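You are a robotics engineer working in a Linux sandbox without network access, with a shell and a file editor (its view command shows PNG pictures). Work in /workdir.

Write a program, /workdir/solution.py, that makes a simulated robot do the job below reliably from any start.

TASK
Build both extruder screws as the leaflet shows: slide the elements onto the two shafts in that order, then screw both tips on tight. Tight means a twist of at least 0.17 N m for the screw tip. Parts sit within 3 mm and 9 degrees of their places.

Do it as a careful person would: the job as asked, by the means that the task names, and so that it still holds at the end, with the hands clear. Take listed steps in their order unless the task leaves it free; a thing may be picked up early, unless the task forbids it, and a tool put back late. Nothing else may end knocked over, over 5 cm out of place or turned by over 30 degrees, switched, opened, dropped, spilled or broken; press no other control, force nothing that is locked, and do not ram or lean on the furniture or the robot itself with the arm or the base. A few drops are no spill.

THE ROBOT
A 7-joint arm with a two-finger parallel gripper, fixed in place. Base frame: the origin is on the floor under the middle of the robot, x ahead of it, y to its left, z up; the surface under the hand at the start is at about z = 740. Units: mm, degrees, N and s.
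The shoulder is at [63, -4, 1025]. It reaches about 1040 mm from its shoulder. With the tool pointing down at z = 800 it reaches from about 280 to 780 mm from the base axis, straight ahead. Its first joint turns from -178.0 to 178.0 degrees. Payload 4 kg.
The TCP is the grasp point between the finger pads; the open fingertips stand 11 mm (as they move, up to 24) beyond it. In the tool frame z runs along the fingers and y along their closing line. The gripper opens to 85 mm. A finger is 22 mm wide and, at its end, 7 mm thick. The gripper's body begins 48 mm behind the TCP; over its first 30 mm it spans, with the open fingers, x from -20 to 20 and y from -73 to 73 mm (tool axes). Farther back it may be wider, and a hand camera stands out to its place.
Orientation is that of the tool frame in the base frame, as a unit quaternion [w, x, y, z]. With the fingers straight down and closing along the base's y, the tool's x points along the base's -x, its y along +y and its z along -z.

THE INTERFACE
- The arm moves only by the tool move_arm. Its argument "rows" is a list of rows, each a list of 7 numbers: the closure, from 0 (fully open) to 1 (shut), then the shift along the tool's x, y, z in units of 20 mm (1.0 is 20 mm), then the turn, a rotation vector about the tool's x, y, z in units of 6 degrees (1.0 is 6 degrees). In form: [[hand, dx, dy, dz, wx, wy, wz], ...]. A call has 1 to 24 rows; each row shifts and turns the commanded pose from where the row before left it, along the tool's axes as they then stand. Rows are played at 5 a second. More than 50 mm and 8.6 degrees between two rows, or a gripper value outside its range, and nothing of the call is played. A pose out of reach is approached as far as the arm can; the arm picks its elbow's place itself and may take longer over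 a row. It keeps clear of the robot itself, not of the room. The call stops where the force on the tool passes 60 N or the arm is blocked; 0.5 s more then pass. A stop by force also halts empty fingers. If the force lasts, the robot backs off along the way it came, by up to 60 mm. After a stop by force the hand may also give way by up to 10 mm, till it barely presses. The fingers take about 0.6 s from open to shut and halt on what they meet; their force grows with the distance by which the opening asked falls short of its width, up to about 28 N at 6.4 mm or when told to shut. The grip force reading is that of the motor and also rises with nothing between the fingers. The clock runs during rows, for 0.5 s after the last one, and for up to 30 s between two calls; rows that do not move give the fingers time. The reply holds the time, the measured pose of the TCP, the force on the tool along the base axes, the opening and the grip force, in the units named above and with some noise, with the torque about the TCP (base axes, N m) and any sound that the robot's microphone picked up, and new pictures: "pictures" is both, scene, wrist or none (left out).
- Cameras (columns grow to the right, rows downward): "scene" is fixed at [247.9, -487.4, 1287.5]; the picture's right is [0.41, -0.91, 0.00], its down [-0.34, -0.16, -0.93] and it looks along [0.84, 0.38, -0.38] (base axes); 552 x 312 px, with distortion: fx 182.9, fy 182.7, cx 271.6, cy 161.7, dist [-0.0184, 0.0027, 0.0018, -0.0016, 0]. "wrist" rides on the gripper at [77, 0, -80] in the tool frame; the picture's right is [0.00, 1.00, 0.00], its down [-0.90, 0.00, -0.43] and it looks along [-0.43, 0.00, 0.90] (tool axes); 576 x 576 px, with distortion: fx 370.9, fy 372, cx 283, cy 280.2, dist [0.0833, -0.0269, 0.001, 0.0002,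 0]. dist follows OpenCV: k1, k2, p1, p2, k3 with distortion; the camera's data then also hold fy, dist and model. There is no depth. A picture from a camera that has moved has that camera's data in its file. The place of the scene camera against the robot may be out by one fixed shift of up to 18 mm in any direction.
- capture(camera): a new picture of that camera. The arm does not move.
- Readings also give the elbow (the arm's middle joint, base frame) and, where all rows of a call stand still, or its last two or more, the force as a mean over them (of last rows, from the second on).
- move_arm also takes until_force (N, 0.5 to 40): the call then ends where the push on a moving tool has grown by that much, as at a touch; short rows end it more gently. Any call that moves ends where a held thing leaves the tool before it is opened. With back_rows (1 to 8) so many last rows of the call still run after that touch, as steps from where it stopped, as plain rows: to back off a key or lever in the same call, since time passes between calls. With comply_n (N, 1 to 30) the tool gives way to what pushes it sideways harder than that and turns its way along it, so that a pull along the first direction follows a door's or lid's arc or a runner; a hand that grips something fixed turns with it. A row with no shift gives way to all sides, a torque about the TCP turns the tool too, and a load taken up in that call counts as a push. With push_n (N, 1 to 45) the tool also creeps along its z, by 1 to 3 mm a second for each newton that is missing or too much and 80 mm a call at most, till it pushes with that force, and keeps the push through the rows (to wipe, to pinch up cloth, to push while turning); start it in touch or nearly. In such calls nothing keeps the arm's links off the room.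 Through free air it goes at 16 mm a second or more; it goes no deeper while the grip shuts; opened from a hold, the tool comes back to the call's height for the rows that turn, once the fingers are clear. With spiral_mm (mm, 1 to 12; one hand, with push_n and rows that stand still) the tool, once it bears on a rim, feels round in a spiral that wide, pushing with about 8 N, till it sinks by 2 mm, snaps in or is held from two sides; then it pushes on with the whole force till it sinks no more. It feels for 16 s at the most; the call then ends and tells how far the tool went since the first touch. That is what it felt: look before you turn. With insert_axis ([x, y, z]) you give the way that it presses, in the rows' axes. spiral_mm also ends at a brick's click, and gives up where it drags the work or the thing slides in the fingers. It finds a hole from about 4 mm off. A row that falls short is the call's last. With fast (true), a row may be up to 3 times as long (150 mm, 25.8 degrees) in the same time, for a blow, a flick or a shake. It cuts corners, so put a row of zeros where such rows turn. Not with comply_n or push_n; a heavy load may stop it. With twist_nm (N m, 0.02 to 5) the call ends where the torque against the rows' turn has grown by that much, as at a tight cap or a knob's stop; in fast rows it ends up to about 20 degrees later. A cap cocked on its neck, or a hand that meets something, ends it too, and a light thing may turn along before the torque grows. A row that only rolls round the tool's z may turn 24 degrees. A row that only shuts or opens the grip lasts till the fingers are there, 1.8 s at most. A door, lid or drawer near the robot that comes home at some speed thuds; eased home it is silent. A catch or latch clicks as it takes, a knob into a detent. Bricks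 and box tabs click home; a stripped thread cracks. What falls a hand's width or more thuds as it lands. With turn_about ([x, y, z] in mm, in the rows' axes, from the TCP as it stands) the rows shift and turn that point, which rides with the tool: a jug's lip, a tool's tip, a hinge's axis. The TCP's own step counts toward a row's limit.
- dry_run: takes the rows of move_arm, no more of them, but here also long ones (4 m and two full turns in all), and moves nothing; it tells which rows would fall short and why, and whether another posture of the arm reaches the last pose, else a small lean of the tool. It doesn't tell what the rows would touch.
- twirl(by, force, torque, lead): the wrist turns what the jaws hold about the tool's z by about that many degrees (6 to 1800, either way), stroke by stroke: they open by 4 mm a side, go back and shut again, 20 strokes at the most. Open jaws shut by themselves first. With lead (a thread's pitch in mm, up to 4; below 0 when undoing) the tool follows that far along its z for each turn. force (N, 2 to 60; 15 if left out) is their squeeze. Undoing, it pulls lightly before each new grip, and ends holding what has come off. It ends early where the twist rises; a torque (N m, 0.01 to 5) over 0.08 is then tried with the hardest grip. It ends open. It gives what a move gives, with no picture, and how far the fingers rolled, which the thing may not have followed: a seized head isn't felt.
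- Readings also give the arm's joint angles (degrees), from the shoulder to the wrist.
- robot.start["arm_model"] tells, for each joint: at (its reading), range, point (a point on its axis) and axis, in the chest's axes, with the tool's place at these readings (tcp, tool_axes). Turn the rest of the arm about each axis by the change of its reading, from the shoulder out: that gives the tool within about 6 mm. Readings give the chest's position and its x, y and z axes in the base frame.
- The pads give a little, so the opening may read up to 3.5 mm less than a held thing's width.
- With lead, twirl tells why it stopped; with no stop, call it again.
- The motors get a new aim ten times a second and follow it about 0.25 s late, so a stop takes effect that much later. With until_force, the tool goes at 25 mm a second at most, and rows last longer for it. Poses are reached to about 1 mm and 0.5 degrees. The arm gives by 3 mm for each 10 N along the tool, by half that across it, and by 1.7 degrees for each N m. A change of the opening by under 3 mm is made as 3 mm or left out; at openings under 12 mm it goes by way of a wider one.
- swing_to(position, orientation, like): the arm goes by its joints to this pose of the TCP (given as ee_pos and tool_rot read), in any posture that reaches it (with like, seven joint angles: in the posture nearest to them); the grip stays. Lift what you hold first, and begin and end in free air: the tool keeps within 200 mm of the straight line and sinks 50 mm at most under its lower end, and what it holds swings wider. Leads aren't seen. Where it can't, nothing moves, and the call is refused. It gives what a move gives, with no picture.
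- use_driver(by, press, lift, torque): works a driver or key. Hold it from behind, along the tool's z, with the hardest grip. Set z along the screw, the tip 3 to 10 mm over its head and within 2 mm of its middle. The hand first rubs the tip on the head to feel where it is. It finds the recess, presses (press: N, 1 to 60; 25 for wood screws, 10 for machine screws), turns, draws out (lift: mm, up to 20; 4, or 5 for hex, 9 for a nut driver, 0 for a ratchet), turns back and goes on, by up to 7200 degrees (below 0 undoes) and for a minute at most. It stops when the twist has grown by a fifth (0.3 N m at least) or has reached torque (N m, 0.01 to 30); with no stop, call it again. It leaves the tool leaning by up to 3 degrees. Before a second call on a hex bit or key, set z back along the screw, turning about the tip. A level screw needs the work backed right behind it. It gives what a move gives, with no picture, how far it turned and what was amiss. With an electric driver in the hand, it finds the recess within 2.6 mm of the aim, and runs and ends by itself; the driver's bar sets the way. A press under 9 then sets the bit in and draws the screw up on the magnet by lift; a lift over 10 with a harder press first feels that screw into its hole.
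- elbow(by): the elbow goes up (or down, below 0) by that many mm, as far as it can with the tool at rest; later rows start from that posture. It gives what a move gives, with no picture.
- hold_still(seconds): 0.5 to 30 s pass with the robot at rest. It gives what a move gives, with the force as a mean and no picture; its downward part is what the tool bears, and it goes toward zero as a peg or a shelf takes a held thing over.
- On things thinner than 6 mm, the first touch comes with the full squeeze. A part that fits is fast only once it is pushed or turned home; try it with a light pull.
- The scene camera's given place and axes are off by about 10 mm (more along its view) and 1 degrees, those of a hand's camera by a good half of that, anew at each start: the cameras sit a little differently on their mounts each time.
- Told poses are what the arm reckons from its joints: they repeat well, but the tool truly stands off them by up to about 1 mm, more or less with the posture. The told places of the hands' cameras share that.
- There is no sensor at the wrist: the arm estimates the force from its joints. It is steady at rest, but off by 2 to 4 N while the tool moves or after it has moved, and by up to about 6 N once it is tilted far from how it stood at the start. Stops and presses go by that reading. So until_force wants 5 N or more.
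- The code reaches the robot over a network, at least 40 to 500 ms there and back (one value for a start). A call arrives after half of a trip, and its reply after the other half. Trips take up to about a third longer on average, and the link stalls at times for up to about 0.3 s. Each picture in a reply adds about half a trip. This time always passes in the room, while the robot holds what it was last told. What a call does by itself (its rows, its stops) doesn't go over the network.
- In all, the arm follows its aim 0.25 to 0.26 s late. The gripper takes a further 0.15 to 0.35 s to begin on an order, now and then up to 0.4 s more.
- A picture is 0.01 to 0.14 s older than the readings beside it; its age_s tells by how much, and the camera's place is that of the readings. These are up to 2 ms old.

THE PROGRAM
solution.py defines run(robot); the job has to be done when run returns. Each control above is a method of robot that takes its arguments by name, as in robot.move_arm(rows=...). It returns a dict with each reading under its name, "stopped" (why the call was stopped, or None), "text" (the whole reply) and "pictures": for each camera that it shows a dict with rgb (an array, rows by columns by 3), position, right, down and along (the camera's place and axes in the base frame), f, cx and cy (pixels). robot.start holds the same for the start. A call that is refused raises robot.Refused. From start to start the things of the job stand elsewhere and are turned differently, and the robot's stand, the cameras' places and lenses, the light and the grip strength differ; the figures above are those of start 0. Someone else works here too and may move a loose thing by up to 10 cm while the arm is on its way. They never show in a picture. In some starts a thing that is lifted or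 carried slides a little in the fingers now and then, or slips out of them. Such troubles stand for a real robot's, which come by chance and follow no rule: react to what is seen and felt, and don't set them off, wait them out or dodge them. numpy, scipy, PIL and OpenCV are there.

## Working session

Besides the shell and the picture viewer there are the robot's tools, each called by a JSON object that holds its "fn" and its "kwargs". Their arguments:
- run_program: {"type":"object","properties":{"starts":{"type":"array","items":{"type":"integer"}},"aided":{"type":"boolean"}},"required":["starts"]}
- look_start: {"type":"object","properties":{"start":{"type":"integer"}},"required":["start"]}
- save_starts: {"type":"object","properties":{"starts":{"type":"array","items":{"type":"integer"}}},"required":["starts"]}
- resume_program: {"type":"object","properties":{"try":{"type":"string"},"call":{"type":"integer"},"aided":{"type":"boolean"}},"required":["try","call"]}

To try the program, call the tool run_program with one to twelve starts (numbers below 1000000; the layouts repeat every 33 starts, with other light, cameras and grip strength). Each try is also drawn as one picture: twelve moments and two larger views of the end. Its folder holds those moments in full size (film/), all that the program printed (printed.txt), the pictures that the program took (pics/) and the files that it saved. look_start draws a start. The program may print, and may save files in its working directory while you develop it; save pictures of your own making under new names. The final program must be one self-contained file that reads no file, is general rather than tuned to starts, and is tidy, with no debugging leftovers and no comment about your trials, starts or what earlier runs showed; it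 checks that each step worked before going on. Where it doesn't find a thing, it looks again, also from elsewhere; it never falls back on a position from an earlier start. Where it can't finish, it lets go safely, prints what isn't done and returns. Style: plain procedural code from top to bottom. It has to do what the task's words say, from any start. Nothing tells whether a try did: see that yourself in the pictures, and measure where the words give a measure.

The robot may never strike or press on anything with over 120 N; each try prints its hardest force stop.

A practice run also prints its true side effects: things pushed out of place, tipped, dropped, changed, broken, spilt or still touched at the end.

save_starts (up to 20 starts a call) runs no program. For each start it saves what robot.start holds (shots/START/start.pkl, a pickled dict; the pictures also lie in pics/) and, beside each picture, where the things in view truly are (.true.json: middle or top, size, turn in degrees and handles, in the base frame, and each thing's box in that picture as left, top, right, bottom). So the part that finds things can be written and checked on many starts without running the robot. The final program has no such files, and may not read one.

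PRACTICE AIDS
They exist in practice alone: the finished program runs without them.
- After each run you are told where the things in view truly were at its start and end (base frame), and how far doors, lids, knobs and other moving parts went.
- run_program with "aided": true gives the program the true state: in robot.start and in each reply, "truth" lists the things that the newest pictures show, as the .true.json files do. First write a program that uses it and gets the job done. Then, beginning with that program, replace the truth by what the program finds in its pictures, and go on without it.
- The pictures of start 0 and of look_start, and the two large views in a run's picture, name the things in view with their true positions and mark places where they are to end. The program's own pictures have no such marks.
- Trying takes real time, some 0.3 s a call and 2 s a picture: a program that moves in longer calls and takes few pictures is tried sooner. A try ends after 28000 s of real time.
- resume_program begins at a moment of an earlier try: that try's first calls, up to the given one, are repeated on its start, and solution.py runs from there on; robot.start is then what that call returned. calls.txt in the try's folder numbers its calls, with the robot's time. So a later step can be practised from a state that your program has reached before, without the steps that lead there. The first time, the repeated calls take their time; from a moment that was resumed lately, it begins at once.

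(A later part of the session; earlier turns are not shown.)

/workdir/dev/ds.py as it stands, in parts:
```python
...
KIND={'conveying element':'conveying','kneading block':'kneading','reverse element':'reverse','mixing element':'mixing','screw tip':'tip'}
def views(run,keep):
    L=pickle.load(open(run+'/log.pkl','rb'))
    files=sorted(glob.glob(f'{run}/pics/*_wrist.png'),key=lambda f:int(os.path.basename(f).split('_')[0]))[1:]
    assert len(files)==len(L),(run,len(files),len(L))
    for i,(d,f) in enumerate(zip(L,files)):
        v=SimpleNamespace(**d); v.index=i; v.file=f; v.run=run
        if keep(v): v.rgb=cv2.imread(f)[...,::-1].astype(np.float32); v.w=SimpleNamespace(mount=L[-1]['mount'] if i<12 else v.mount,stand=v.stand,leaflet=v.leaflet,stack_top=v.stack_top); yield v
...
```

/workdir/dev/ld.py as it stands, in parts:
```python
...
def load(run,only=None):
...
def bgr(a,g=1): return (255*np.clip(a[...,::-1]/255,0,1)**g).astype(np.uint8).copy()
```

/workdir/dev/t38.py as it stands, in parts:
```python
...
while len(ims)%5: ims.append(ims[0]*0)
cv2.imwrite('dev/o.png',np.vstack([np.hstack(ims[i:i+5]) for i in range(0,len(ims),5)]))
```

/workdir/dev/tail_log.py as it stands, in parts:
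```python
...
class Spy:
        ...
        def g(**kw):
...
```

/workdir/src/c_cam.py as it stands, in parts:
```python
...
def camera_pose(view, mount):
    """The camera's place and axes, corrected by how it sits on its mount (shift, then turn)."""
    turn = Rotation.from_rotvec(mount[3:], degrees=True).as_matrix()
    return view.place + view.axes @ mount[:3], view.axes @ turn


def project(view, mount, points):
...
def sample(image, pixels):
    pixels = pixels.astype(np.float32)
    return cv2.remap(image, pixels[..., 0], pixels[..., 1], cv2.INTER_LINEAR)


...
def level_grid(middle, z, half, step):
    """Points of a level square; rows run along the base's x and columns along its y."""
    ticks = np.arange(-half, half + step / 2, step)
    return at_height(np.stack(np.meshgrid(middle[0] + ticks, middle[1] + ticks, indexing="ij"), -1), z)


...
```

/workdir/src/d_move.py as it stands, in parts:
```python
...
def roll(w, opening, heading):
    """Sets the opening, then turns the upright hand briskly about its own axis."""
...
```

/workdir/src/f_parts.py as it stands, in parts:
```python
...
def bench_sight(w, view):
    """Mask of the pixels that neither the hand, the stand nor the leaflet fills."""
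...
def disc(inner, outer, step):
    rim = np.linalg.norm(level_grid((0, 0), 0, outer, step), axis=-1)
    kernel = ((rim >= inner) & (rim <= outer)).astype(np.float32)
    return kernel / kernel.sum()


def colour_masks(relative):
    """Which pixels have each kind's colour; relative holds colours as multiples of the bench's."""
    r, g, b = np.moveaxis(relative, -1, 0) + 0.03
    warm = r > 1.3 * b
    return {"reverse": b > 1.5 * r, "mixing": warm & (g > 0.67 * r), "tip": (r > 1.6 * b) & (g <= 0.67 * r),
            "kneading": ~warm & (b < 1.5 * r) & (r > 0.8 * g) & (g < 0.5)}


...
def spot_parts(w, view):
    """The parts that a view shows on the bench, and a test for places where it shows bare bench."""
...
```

```bash
cd /workdir && cat > dev/t42.py <<'E'
from ds import *
from multiprocessing import Pool
def one(run):
    L=pickle.load(open(run+'/log.pkl','rb')); lf=[d['leaflet'] for d in L if d['leaflet'] is not None]
    msg='%s leaflet first %s last %s'%(run,np.round(lf[0]) if lf else None,L[-1]['leaflet'] is not None); out=[]; n=0
    for v in views(run,lambda v:v.stand is not None and v.tag[0] in('look_from_above','look_along','pick') and 'look_at_shafts' not in v.tag and v.tcp[2]>950):
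        v.w.leaflet=lf[0] if lf else None; v.w.stand=L[-1]['stand']
        for p in spot_parts(v.w,v)[0]:
            T=[t for t in v.truth if t['name'] in KIND and np.linalg.norm(t['centre'][:2]-p.xy)<20 and t['centre'][2]<790]; n+=1
            if not T or KIND[T[0]['name']]!=p.kind: out.append((run,v.index,v.tag[1],p.kind,p.xy.round(),round(p.doubt,1),T and (T[0]['name'],T[0]['tilt'])))
    return msg,n,out
R=Pool(8).map(one,sum([sorted(glob.glob(a)) for a in sys.argv[1:]],[]))
for m,n,out in R:
    print(m,n,len(out))
    for o in out[:7]: print('     ',*o[1:])
pickle.dump(sum([r[2] for r in R],[]),open('dev/false.pkl','wb'))
E
nproc; python3 dev/t42.py 'runs/026_*' 'runs/032_*' 'runs/033_*'
```

```text
2
runs/026_start0 leaflet first [792.  29.  -1.] last True 135 0
runs/026_start1 leaflet first [832. -51.   0.] last True 139 0
runs/026_start2 leaflet first [799. -97.   5.] last True 166 4
      3 survey conveying [496. 298.] 3.4 []
      4 survey kneading [ 492. -300.] 2.6 ('conveying element', 0)
      21 fit_part conveying [821. 110.] 5.7 []
      36 fit_part conveying [ 682. -181.] 2.7 []
runs/026_start25 leaflet first [806.  69.   0.] last True 176 2
      19 fit_part conveying [ 644. -268.] 4.2 ('kneading block', 0)
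      49 fit_part conveying [997. -97.] 2.1 []
runs/026_start28 leaflet first [854. -40.   4.] last True 153 6
      25 fit_part conveying [902. 173.] 4.3 []
      55 choose_part mixing [364. 651.] 1.8 []
      55 choose_part mixing [396. 651.] 1.8 []
      55 choose_part mixing [456. 651.] 1.8 []
      55 choose_part mixing [526. 651.] 1.9 []
      55 choose_part mixing [572. 651.] 2.3 []
runs/026_start3 leaflet first [799. 101.  -3.] last True 146 1
      2 survey conveying [414.   5.] 5.6 ('kneading block', 0)
runs/026_start4 leaflet first [780. 144.  -1.] last True 152 1
      66 fit_part conveying [837. 354.] 5.4 []
runs/026_start5 leaflet first [791. 177.  -5.] last True 151 2
      4 survey kneading [436. -52.] 2.5 ('conveying element', 0)
      29 fit_part conveying [699.  31.] 7.3 []
runs/026_start6 leaflet first [860. -49.  -0.] last True 152 4
      1 survey kneading [ 409. -306.] 2.5 ('conveying element', 0)
      4 survey conveying [609. 236.] 2.5 []
      5 survey kneading [ 490. -312.] 1.8 ('conveying element', 0)
      39 fit_part conveying [906. 161.] 5.5 []
runs/026_start7 leaflet first [ 844. -115.    2.] last True 156 2
      53 fit_part conveying [865.  96.] 5.3 []
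      59 fit_part conveying [ 696. -303.] 5.6 []
runs/026_start8 leaflet first [820.  19.   0.] last True 154 0
runs/026_start9 leaflet first [854. -96.   3.] last True 146 2
      7 survey conveying [509.  43.] 4.8 []
      77 fit_part conveying [887. 116.] 4.2 []
runs/032_start11 leaflet first [797.  23.  -2.] last False 242 14
      7 survey conveying [ 695. -128.] 2.3 []
      27 survey kneading [248. 128.] 5.1 []
      28 survey kneading [301.  96.] 6.9 []
      28 survey conveying [498. 198.] 1.4 []
      29 survey kneading [573. 149.] 6.4 []
      30 survey kneading [402. -66.] 5.5 []
      32 survey kneading [ 270. -203.] 6.8 []
runs/032_start12 leaflet first [741.   2.  -2.] last False 219 3
      30 survey conveying [566. 307.] 1.4 []
      30 survey conveying [706. -54.] 4.8 []
      36 survey conveying [ 617. -229.] 3.5 []
runs/032_start13 leaflet first [846.  49.   2.] last False 253 4
      7 survey conveying [ 566. -129.] 6.4 []
      23 survey mixing [977. 392.] 2.2 []
      33 survey conveying [ 568. -131.] 6.9 []
      36 survey conveying [497.  20.] 6.3 ('reverse element', 90)
runs/032_start14 leaflet first [857. -41.   2.] last False 291 7
      34 survey kneading [459.  74.] 1.9 ('conveying element', 90)
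      37 survey kneading [467.  76.] 2.2 ('conveying element', 90)
      37 survey conveying [689. -53.] 5.5 []
      37 survey conveying [689.  13.] 5.1 []
      38 survey conveying [ 555. -237.] 5.8 []
      61 fit_part conveying [ 288. -203.] 1.9 []
      83 fit_part conveying [1052. -251.] 7.1 []
runs/032_start16 leaflet first [840.  58.   3.] last False 318 15
      20 survey conveying [457. 233.] 3.8 []
      60 fit_part kneading [607. 212.] 1.5 ('conveying element', 90)
      101 choose_part conveying [277. 282.] 2.8 []
      101 choose_part mixing [410. 697.] 1.8 []
      101 choose_part mixing [456. 697.] 1.9 []
      101 choose_part mixing [528. 697.] 2.8 []
      102 choose_part conveying [580. 709.] 5.7 []
runs/032_start18 leaflet first [849.  -5.  -5.] last False 331 21
      37 survey conveying [ 501. -106.] 4.6 ('kneading block', 0)
      37 survey conveying [520. 113.] 6.1 []
      56 fit_part conveying [ 547. -160.] 6.1 ('kneading block', 0)
      81 fit_part conveying [ 886. -225.] 3.7 []
      107 fit_part mixing [980. 280.] 1.9 []
      107 fit_part conveying [1044.  199.] 2.3 []
      133 choose_part mixing [352. 651.] 1.8 []
runs/033_start11 leaflet first [797.  23.  -2.] last False 298 9
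      27 survey kneading [248. 137.] 5.5 []
      27 survey conveying [450. 280.] 6.3 ('kneading block', 90)
      29 survey kneading [575. 139.] 6.2 []
      30 survey kneading [398. -80.] 6.7 []
      33 survey conveying [ 704. -135.] 2.3 []
      34 survey reverse [639. -59.] 5.2 []
      34 survey conveying [641.  33.] 5.5 []
runs/033_start12 leaflet first [741.   2.  -2.] last False 297 17
      22 survey conveying [611. 126.] 6.5 []
      30 survey conveying [565. 309.] 1.5 []
      30 survey conveying [695. -46.] 5.7 []
      36 survey conveying [ 618. -229.] 5.1 []
      79 fit_part conveying [321. 704.] 2.2 []
      82 fit_part conveying [937. -88.] 1.2 []
      82 fit_part conveying [956. -11.] 5.3 []
runs/033_start13 leaflet first [846.  53.   2.] last False 268 2
      7 survey conveying [ 566. -130.] 6.6 []
      48 fit_part conveying [542. 197.] 7.1 []
runs/033_start19 leaflet first [743. -18.   3.] last False 363 35
      37 survey conveying [ 430. -148.] 3.7 []
      37 survey conveying [441. 178.] 5.2 []
      56 fit_part mixing [ 523. -245.] 1.3 ('kneading block', 142)
      77 fit_part mixing [ 522. -245.] 1.0 ('kneading block', 142)
      83 fit_part mixing [ 522. -245.] 1.0 ('kneading block', 142)
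      84 choose_part mixing [ 520. -246.] 1.6 ('kneading block', 142)
      85 choose_part mixing [ 521. -246.] 2.2 ('kneading block', 142)
runs/033_start21 leaflet first [795. 280.  -4.] last False 294 4
      7 survey conveying [437. 443.] 5.7 []
      24 survey kneading [ 552. -117.] 1.5 ('conveying element', 90)
      26 survey conveying [387. 281.] 5.7 ('kneading block', 0)
      67 fit_part kneading [ 553. -118.] 1.6 ('conveying element', 90)
runs/033_start22 leaflet first [845.  13.  -3.] last False 301 63
      7 survey conveying [ 610. -138.] 7.2 []
      8 survey conveying [671. -76.] 5.2 []
      26 survey kneading [ 539. -123.] 2.1 ('conveying element', 90)
      27 find_stand kneading [ 535. -125.] 2.1 ('conveying element', 90)
      32 survey conveying [ 578. -253.] 5.3 ('kneading block', 0)
      34 survey kneading [ 535. -116.] 2.3 ('conveying element', 90)
      37 survey conveying [538. 219.] 2.2 []
```

```bash
cd /workdir && cat > dev/t43.py <<'E'
from ds import *
F=pickle.load(open('dev/false.pkl','rb')); rng=np.random.default_rng(1)
F=[f for f in F if f[5]<3]; print(len(F))
seen=set(); G=[]
for f in F:
    k=(f[0][-7:],f[3],round(f[4][0]/90),round(f[4][1]/90))
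    if k not in seen: seen.add(k); G.append(f)
print(len(G)); ims=[]
for run in sorted({f[0] for f in G}):
    idx={f[1] for f in G if f[0]==run}
    for v in views(run,lambda v:v.index in idx):
        for f in G:
            if f[0]==run and f[1]==v.index:
                im=bgr(sample(v.rgb,project(v,v.w.mount,level_grid(f[4],753,50,.8))),.8)
                cv2.putText(im,'%s %s'%(f[3][:4],f[6] and '%s%d'%(f[6][0][:4],f[6][1]) or ''),(2,12),0,.42,(0,0,255),1); cv2.putText(im,'%s %d,%d'%(run[-2:],*f[4]),(2,122),0,.42,(0,0,255),1); ims.append(im)
ims=ims[:70]
while len(ims)%10: ims.append(ims[0]*0)
cv2.imwrite('dev/o.png',np.vstack([np.hstack(ims[i:i+10]) for i in range(0,len(ims),10)]))
E
python3 dev/t43.py
```

```text
134
65
```

View /workdir/dev/o.png

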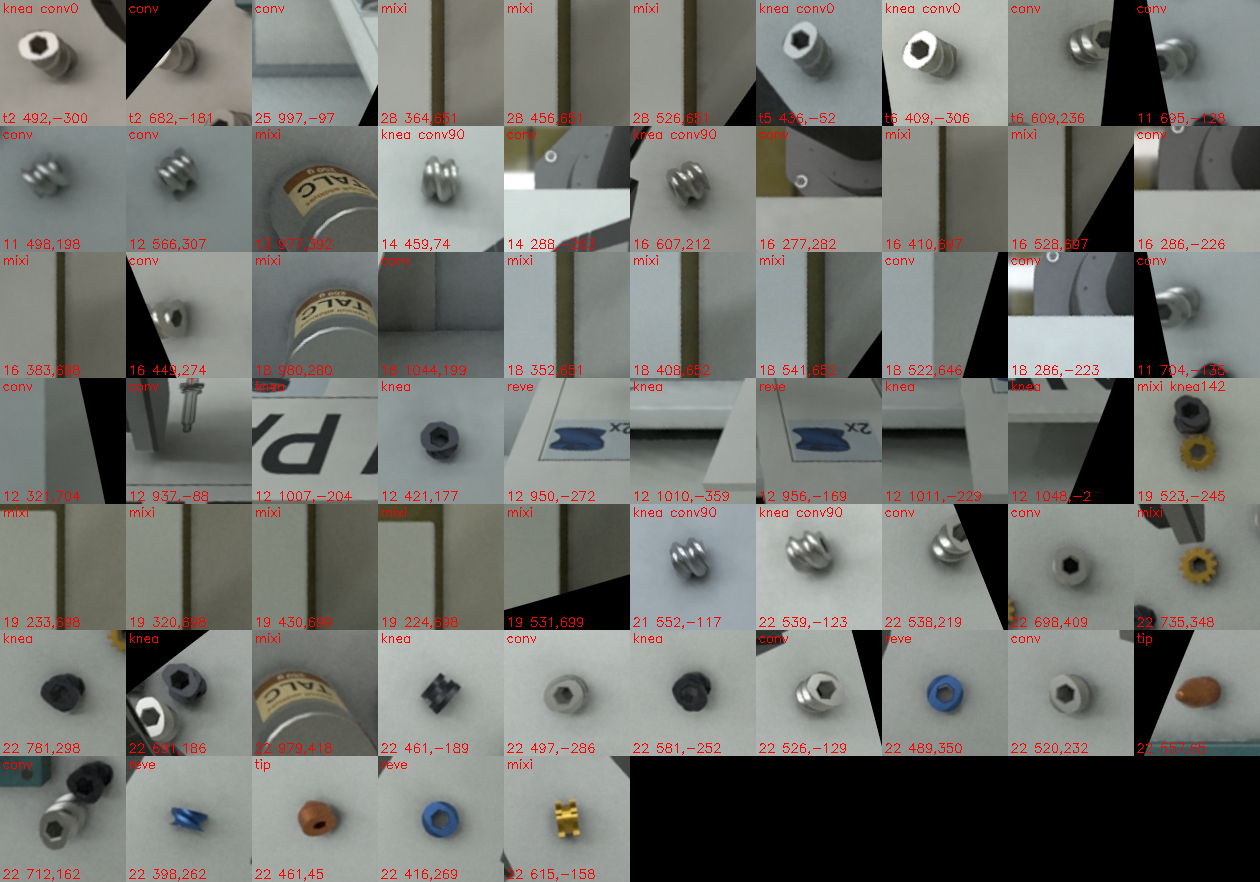

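```bash
cd /workdir && grep -n "left the tool" runs/033_start19/trace.txt | cut -c1-140; sed -n '/HARNESS END/,$p' runs/033_start19/trace.txt | grep "#" | grep -B3 -A22 "choose_part mixing \[ 5" | head -50 | cut -c1-200; python3 - <<'E'
import pickle,numpy as np
L=pickle.load(open('/workdir/runs/033_start19/log.pkl','rb'))
for i in (54,55,56,77,83):
    v=L[i]; print(i,v['n'],v['tag'][:2],[(t['name'][:4],t['centre'],t['tilt']) for t in v['truth'] if np.linalg.norm(np.array(t['centre'][:2])-[523,-245])<100])
E
```

```text
305:236  rise<pick t519.1 r339.5 [442.4, -250.6, 911.8] h-74 t35 F[-2.4, -2.0, 1.0] Tz0.05 w0.0 g31.5 j[10, 23, 31, 122, 45, 24, -96]  stopp
   # slide_down True seat836 foot[540.3 -44.7 835.2] shafts[540. -45.]
   # new_foot_on_shaft 836.0 seat836
   # fit_part conveying 1 DONE
   # choose_part mixing [ 523. -245.] doubt1.3 h-88 t35->35 back0.0 cost0.2 direct1
   # measure mixing [ 522.5 -245.4] z740.0 -> None  TRUE [('mixing', [533.0, -243.0, 748.0], -72.0, 0)]
   # measure_lying None
   # pick None
   # choose_part mixing [361. 243.] doubt1.4 h-31 t35->35 back0.0 cost0.3 direct1
   # measure mixing [362.1 244.9] z740.0 -> None  TRUE [('mixing', [362.0, 245.0, 755.0], 173.0, 90)]
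   # measure_lying namespace(xy=array([362.34550651, 244.37899932]), axis=np.float64(84.0))
   # pick h84 t-32->58 back0.0 cost2.0 direct0
   # choose_part mixing [413. 295.] doubt5.0 h-25 t35->35 back0.0 cost0.3 direct1
   # measure mixing [417.  294.4] z740.0 -> [416.8 294.1] yaw117.5 c0.02 s0.40  TRUE [('mixing', [417.0, 294.0, 748.0], 116.0, 0)]
   # measure mixing [416.8 294.1] z740.0 -> [416.4 294.8] yaw115.3 c0.07 s0.43  TRUE [('mixing', [417.0, 294.0, 748.0], 116.0, 0)]
   # pick h104 t35->35 back0.0 cost0.3 direct1
   # measure mixing [416.6 293.8] z963.9 -> [416.6 294.7] yaw-4.3 c0.01 s0.42  TRUE [('mixing', [417.0, 294.0, 972.0], 116.0, 0)]
   # is_upside_down False
   # slide_down True seat862 foot[540.9  45.2 862.5] shafts[540.6  44.3]
   # new_foot_on_shaft 862.0 seat862
   # fit_part mixing 0 DONE
   # choose_part mixing [ 522. -245.] doubt1.0 h32 t35->35 back0.0 cost0.2 direct1
   # measure mixing [ 521.8 -245.3] z740.0 -> None  TRUE [('mixing', [533.0, -243.0, 748.0], -72.0, 0)]
   # measure_lying None
   # pick None
   # choose_part mixing [387. 699.] doubt1.8 h20 t35->35 back0.0 cost0.1 direct1
   # measure mixing [387.2 698.7] z740.0 -> None  TRUE []
   # measure_lying None
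   # pick None
   # choose_part mixing [233. 698.] doubt2.1 h41 t35->35 back0.0 cost0.1 direct1
   # measure mixing [233.  698.4] z740.0 -> None  TRUE []
   # measure_lying None
   # pick None
   # choose_part mixing [289. 698.] doubt1.9 h7 t35->35 back0.0 cost1.9 direct1
   # measure mixing [288.7 698.4] z740.0 -> None  TRUE []
   # measure_lying None
   # pick None
   # choose_part mixing [430. 699.] doubt1.9 h27 t28->28 back0.0 cost6.7 direct1
   # measure mixing [430.1 698.7] z740.0 -> None  TRUE []
   # measure_lying None
   # pick None
   # choose_part mixing [320. 698.] doubt1.9 h10 t28->28 back0.0 cost7.4 direct1
   # measure mixing [320.4 698.4] z740.0 -> None  TRUE []
   # measure_lying None
54 229 ['pick', 'fit_part'] [('knea', [445.0, -256.0, 750.0], 0), ('mixi', [528.0, -244.0, 748.0], 0), ('knea', [604.0, -200.0, 750.0], 180)]
55 233 ['pick', 'fit_part'] [('knea', [445.0, -256.0, 750.0], 0), ('mixi', [528.0, -244.0, 748.0], 0), ('knea', [604.0, -200.0, 750.0], 180)]
56 239 ['look_from_above', 'fit_part'] [('knea', [504.0, -249.0, 757.0], 142), ('mixi', [533.0, -243.0, 748.0], 0), ('knea', [604.0, -200.0, 750.0], 180)]
77 334 ['pick', 'fit_part'] [('knea', [504.0, -249.0, 757.0], 142), ('mixi', [533.0, -243.0, 748.0], 0), ('knea', [604.0, -200.0, 750.0], 180)]
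83 371 ['pick', 'fit_part'] [('knea', [504.0, -249.0, 757.0], 142), ('mixi', [533.0, -243.0, 748.0], 0), ('knea', [604.0, -200.0, 750.0], 180)]
```

```bash
cd /workdir && cat > dev/t44.py <<'E'
from ds import *
from multiprocessing import Pool
def one(run):
    L=pickle.load(open(run+'/log.pkl','rb')); lf=[d['leaflet'] for d in L if d['leaflet'] is not None]; out=[]
    for v in views(run,lambda v:v.stand is not None and v.tag[0] in('look_from_above','look_along','pick') and 'look_at_shafts' not in v.tag and v.tcp[2]>950):
        v.w.leaflet=lf[0]; v.w.stand=L[-1]['stand']; sight=bench_sight(v.w,v); place=camera_pose(v,v.w.mount)[0]
        for t in v.truth:
            if KIND.get(t['name']) not in('conveying','kneading') or t['centre'][2]>760: continue
            xy=np.array(t['centre'][:2]); slant=np.linalg.norm(xy-place[:2])/(place[2]-753)
            grid=level_grid(xy,750,36,1.); px=project(v,v.w.mount,grid); r=np.linalg.norm(grid[...,:2]-xy,axis=-1)
            if slant>.8 or sample(sight,px)[r<20].min()<.9: continue
            rgb=cv2.GaussianBlur(sample(v.rgb,px),(0,0),.75); ok=(sample(sight,px)>.99)&(r>22)
            out.append((KIND[t['name']],t['tilt'],slant,place[2],(rgb/np.median(rgb[ok],0)).astype(np.float16),run,v.index))
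    return out
R=sum(Pool(2).map(one,sum([sorted(glob.glob(a)) for a in sys.argv[1:]],[])),[]); pickle.dump(R,open('dev/dark.pkl','wb')); print(len(R))
E
python3 dev/t44.py 'runs/026_*' 'runs/032_*' 'runs/033_*'; cat > dev/t45.py <<'E'
from ld import *
R=pickle.load(open('dev/dark.pkl','rb')); r=np.linalg.norm(level_grid((0,0),0,36,1.),axis=-1); rng=np.random.default_rng(0); F={}
for k,tilt,slant,h,rel,run,i in R:
    rel=rel.astype(np.float32); o=rng.integers(-3,4,2); rr=np.roll(r,o,(0,1)); g=rel[...,1]
    dark=(colour_masks(rel)['kneading']&(rr<22)).astype(np.uint8)
    solid=cv2.morphologyEx(dark,cv2.MORPH_OPEN,(disc(0,5,1.)>0).astype(np.uint8))
    f=[dark.sum(),np.percentile(g[rr<14],60),np.percentile(g[rr<11],80),np.percentile(g[rr<9],90),solid.sum(),np.median((rel[...,2]/rel[...,0])[rr<11])]
    F.setdefault((k,'up' if tilt in(0,180) else 'ly'),[]).append(f)
for k in sorted(F):
    a=np.array(F[k]); print(k,len(a)); print(np.percentile(a,[0,1,5,50,95,99,100],axis=0).T.round(2))
E
python3 dev/t45.py
```

```text
2654
('conveying', 'ly') 233
[[ 17.    26.92  42.   154.   330.8  384.32 410.  ]
 [  0.5    0.53   0.56   0.66   0.76   0.85   0.9 ]
 [  0.57   0.59   0.66   0.83   1.05   1.1    1.16]
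 [  0.59   0.63   0.71   1.11   1.4    1.47   1.5 ]
 [  0.     0.     0.     0.   135.   170.12 214.  ]
 [  0.92   0.93   0.94   0.95   0.97   0.97   0.97]]
('conveying', 'up') 1378
[[ 92.   121.77 135.85 172.   320.45 379.   493.  ]
 [  0.47   0.55   0.58   0.7    1.06   1.31   1.59]
 [  0.47   0.57   0.61   0.8    1.48   1.68   1.99]
 [  0.46   0.57   0.61   0.87   1.69   1.87   2.05]
 [  0.     0.    81.   130.   158.   248.84 336.  ]
 [  0.9    0.91   0.92   0.95   0.98   0.99   1.03]]
('kneading', 'ly') 143
[[503.   517.42 536.1  709.   924.8  962.9  994.  ]
 [  0.14   0.15   0.17   0.29   0.45   0.62   0.79]
 [  0.15   0.15   0.19   0.34   0.72   0.85   0.87]
 [  0.15   0.16   0.21   0.39   0.78   0.87   0.9 ]
 [307.   365.88 439.7  674.   901.9  936.74 969.  ]
 [  0.91   0.99   1.04   1.12   1.17   1.18   1.18]]
('kneading', 'up') 900
[[393.   579.99 664.   777.5  929.   962.02 983.  ]
 [  0.13   0.15   0.16   0.24   0.42   0.54   1.11]
 [  0.14   0.16   0.17   0.26   0.47   0.73   1.13]
 [  0.15   0.16   0.18   0.27   0.48   0.75   1.14]
 [225.   485.98 623.   767.5  916.   950.03 973.  ]
 [  1.     1.06   1.07   1.12   1.17   1.21   1.25]]/workdir/dev/t45.py:7: RuntimeWarning: invalid value encountered in divide
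  f=[dark.sum(),np.percentile(g[rr<14],60),np.percentile(g[rr<11],80),np.percentile(g[rr<9],90),solid.sum(),np.median((rel[...,2]/rel[...,0])[rr<11])]
/workdir/dev/t45.py:7: RuntimeWarning: divide by zero encountered in divide
  f=[dark.sum(),np.percentile(g[rr<14],60),np.percentile(g[rr<11],80),np.percentile(g[rr<9],90),solid.sum(),np.median((rel[...,2]/rel[...,0])[rr<11])]
```

```bash
cd /workdir && wc -l src/*.py && cat src/a_*.py src/b_*.py src/c_*.py
```

```text
   38 src/a_head.py
   44 src/b_geo.py
   91 src/c_cam.py
  134 src/d_move.py
   70 src/e_stand.py
  150 src/f_parts.py
  181 src/g_fit.py
  186 src/h_plan.py
   63 src/i_survey.py
  248 src/j_act.py
   48 src/k_main.py
 1253 total
"""Builds the two extruder screws: threads the elements onto the shafts, then screws the tips on."""
from types import SimpleNamespace

import cv2
import numpy as np
from scipy.ndimage import gaussian_filter1d, maximum_filter1d
from scipy.optimize import least_squares
from scipy.spatial.transform import Rotation

# The job, as the leaflet shows it: every step is done on both shafts.
ORDER = ["conveying", "kneading", "reverse", "conveying", "mixing", "kneading", "conveying"]
HEIGHT = {"conveying": 26.0, "kneading": 20.0, "reverse": 14.0, "mixing": 16.0, "tip": 28.0}
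RADIUS = {"conveying": 14.5, "kneading": 14.5, "reverse": 14.5, "mixing": 14.5, "tip": 12.0}
BORE, BORE_MOUTH = 6.3, 7.2
FLIGHT_ANGLE = 22.0
TOP_LOBES = {"kneading": -45.0}
TIGHT = 0.2

# The stand. Its own axes run away from the robot and along the plate to the left.
TABLE_Z, PLATE_Z, SEAT_Z, HEX_TOP_Z, SHAFT_TOP_Z = 740.0, 756.0, 776.0, 924.0, 934.0
PLATE_HALF = np.array([45.0, 95.0])
PLATE_SCREWS = np.array([[-33.0, -83.0], [-33.0, 83.0], [33.0, -83.0], [33.0, 83.0]])
SHAFTS = np.array([[0.0, 45.0], [0.0, -45.0]])
LEAFLET_HALF = 210.0

# The robot.
SHOULDER = np.array([60.0, 0.0, 1025.0])
UPPER_ARM, FOREARM, WRIST_TO_TCP = 420.8, 314.4, 309.5
FULL_OPENING = 85.0
TRAVEL_Z, LEAN_Z = 992.0, 900.0
TILTS = {35.0: 0.0, 28.0: 0.6, 43.0: 0.6, 21.0: 2.0, 52.0: 2.0, 12.0: 2.0, 0.0: 0.0, -10.0: 2.0, -20.0: 2.0, -32.0: 2.0}
DETOUR, IMPOSSIBLE = 14.0, 100.0


class Trouble(Exception):
    """A step that could not be done."""


# ---------------------------------------------------------------- geometry

def wrap(angle, period=360.0):
    return (angle + period / 2) % period - period / 2


def direction(angle):
    """Level unit vector(s) at that many degrees from the base's x."""
    a = np.radians(angle)
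    return np.stack([np.cos(a), np.sin(a)], -1)


def azimuth(point):
    return np.degrees(np.arctan2(point[1] - SHOULDER[1], point[0] - SHOULDER[0]))


def at_height(xy, z):
    xy = np.asarray(xy, float)
    return np.concatenate([xy[..., :2], np.broadcast_to(z, xy.shape[:-1])[..., None]], -1)


def from_frame(frame, uv):
    """Base x, y of points given in a level frame (x, y, heading)."""
    uv = np.asarray(uv, float)
    return frame[:2] + uv[..., :1] * direction(frame[2]) + uv[..., 1:2] * direction(frame[2] + 90)


def into_frame(frame, xy):
    d = np.asarray(xy, float)[..., :2] - frame[:2]
    return np.stack([d @ direction(frame[2]), d @ direction(frame[2] + 90)], -1)


def tool_axes(heading, tilt):
    """The tool's axes with its camera side toward heading and the fingers swung that way by tilt."""
    c, s = direction(heading)
    ct, st = direction(tilt)
    return np.array([[c * ct, s, c * st], [s * ct, -c, s * st], [st, 0.0, -ct]])


def measured_axes(reading):
    q = reading["tool_rot"]
    return Rotation.from_quat([q[1], q[2], q[3], q[0]]).as_matrix()


# ---------------------------------------------------------------- the hand's camera

def make_view(picture, reading):
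    """A picture with the camera's told place and the state of the hand."""
    u, _, vt = np.linalg.svd(np.array([picture["right"], picture["down"], picture["along"]]).T)
    return SimpleNamespace(
        rgb=np.asarray(picture["rgb"], np.float32), place=np.array(picture["position"], float), axes=u @ vt,
        focal=np.array([picture["f"], picture.get("fy", picture["f"])]),
        middle=np.array([picture["cx"], picture["cy"]]), dist=picture.get("dist", [0.0] * 5),
        tcp=np.array(reading["ee_pos"], float), tool=measured_axes(reading), width=reading["width"])


def take_view(w):
    return make_view(w.robot.capture(camera="wrist")["pictures"]["wrist"], w.reading)


def camera_pose(view, mount):
    """The camera's place and axes, corrected by how it sits on its mount (shift, then turn)."""
    turn = Rotation.from_rotvec(mount[3:], degrees=True).as_matrix()
    return view.place + view.axes @ mount[:3], view.axes @ turn


def project(view, mount, points):
    place, axes = camera_pose(view, mount)
    q = (points - place) @ axes
    depth = np.maximum(q[..., 2], 1.0)
    x, y = np.clip(q[..., 0] / depth, -1.3, 1.3), np.clip(q[..., 1] / depth, -1.3, 1.3)
    k1, k2, p1, p2, k3 = view.dist
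    r2 = x * x + y * y
    gain = 1 + r2 * (k1 + r2 * (k2 + r2 * k3))
    bent = [x * gain + 2 * p1 * x * y + p2 * (r2 + 2 * x * x), y * gain + p1 * (r2 + 2 * y * y) + 2 * p2 * x * y]
    return np.stack(bent, -1) * view.focal + view.middle


def sample(image, pixels):
    pixels = pixels.astype(np.float32)
    return cv2.remap(image, pixels[..., 0], pixels[..., 1], cv2.INTER_LINEAR)


def window(image, offset, size):
    """A square of the image about its middle plus an offset (rows, columns)."""
    middle = (np.array(image.shape) - 1) / 2 + offset
    return cv2.getRectSubPix(image.astype(np.float32, copy=False), (size, size), (float(middle[1]), float(middle[0])))


def level_grid(middle, z, half, step):
    """Points of a level square; rows run along the base's x and columns along its y."""
    ticks = np.arange(-half, half + step / 2, step)
    return at_height(np.stack(np.meshgrid(middle[0] + ticks, middle[1] + ticks, indexing="ij"), -1), z)


def box_corners(xs, ys, zs):
    return np.array([[x, y, z] for x in xs for y in ys for z in zs], float)


def blot(mask, pixels):
    cv2.fillConvexPoly(mask, cv2.convexHull(np.round(pixels).astype(np.int32)), 0)


def fingertip_z(opening):
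    """How far the fingertips stand beyond the TCP."""
    return np.interp(opening, [0, 30, 50, 70, 85], [24.5, 24.0, 22.0, 17.0, 11.0])


def finger_boxes(opening):
    """The two fingers as boxes (x, y and z ranges) in the tool frame."""
    inner, tip = opening / 2, fingertip_z(opening)
    knuckle = np.interp(opening, [0, 47, 85], [62, 67, 74])
    one = [((-11, 11), (inner, inner + 7.5), (tip - 38, tip)),
           ((-8, 8), (inner + 7.5, inner + 14), (tip - 38, tip - 9)),
           ((-19.5, 19.5), (inner - 2, inner + 16), (tip - 60, tip - 38)),
           ((-13.5, 13.5), (inner + 16, inner + 35), (tip - 60, tip - 40)),
           ((-13.5, 13.5), (20, knuckle), (-90, tip - 60))]
    return one + [(xs, (-ys[1], -ys[0]), zs) for xs, ys, zs in one]


def open_sight(view, mount, margin=3):
    """Mask of the pixels that the robot's own hand does not hide."""
    mask = np.ones(view.rgb.shape[:2], np.float32)
    for box in finger_boxes(view.width) + [((-20, 20), (-40, 40), (-78, -46))]:
        blot(mask, project(view, mount, view.tcp + box_corners(*box) @ view.tool.T))
    return cv2.erode(mask, np.ones((2 * margin + 1,) * 2, np.uint8), borderValue=0)


def table_colour(view):
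    """The colour of the bench top, which fills most of the picture's upper half."""
    pixels = view.rgb[:view.rgb.shape[0] // 2:4, ::4].reshape(-1, 3)
    light = pixels.sum(1)
    return np.median(pixels[light > 0.6 * np.percentile(light, 85)], axis=0)
```

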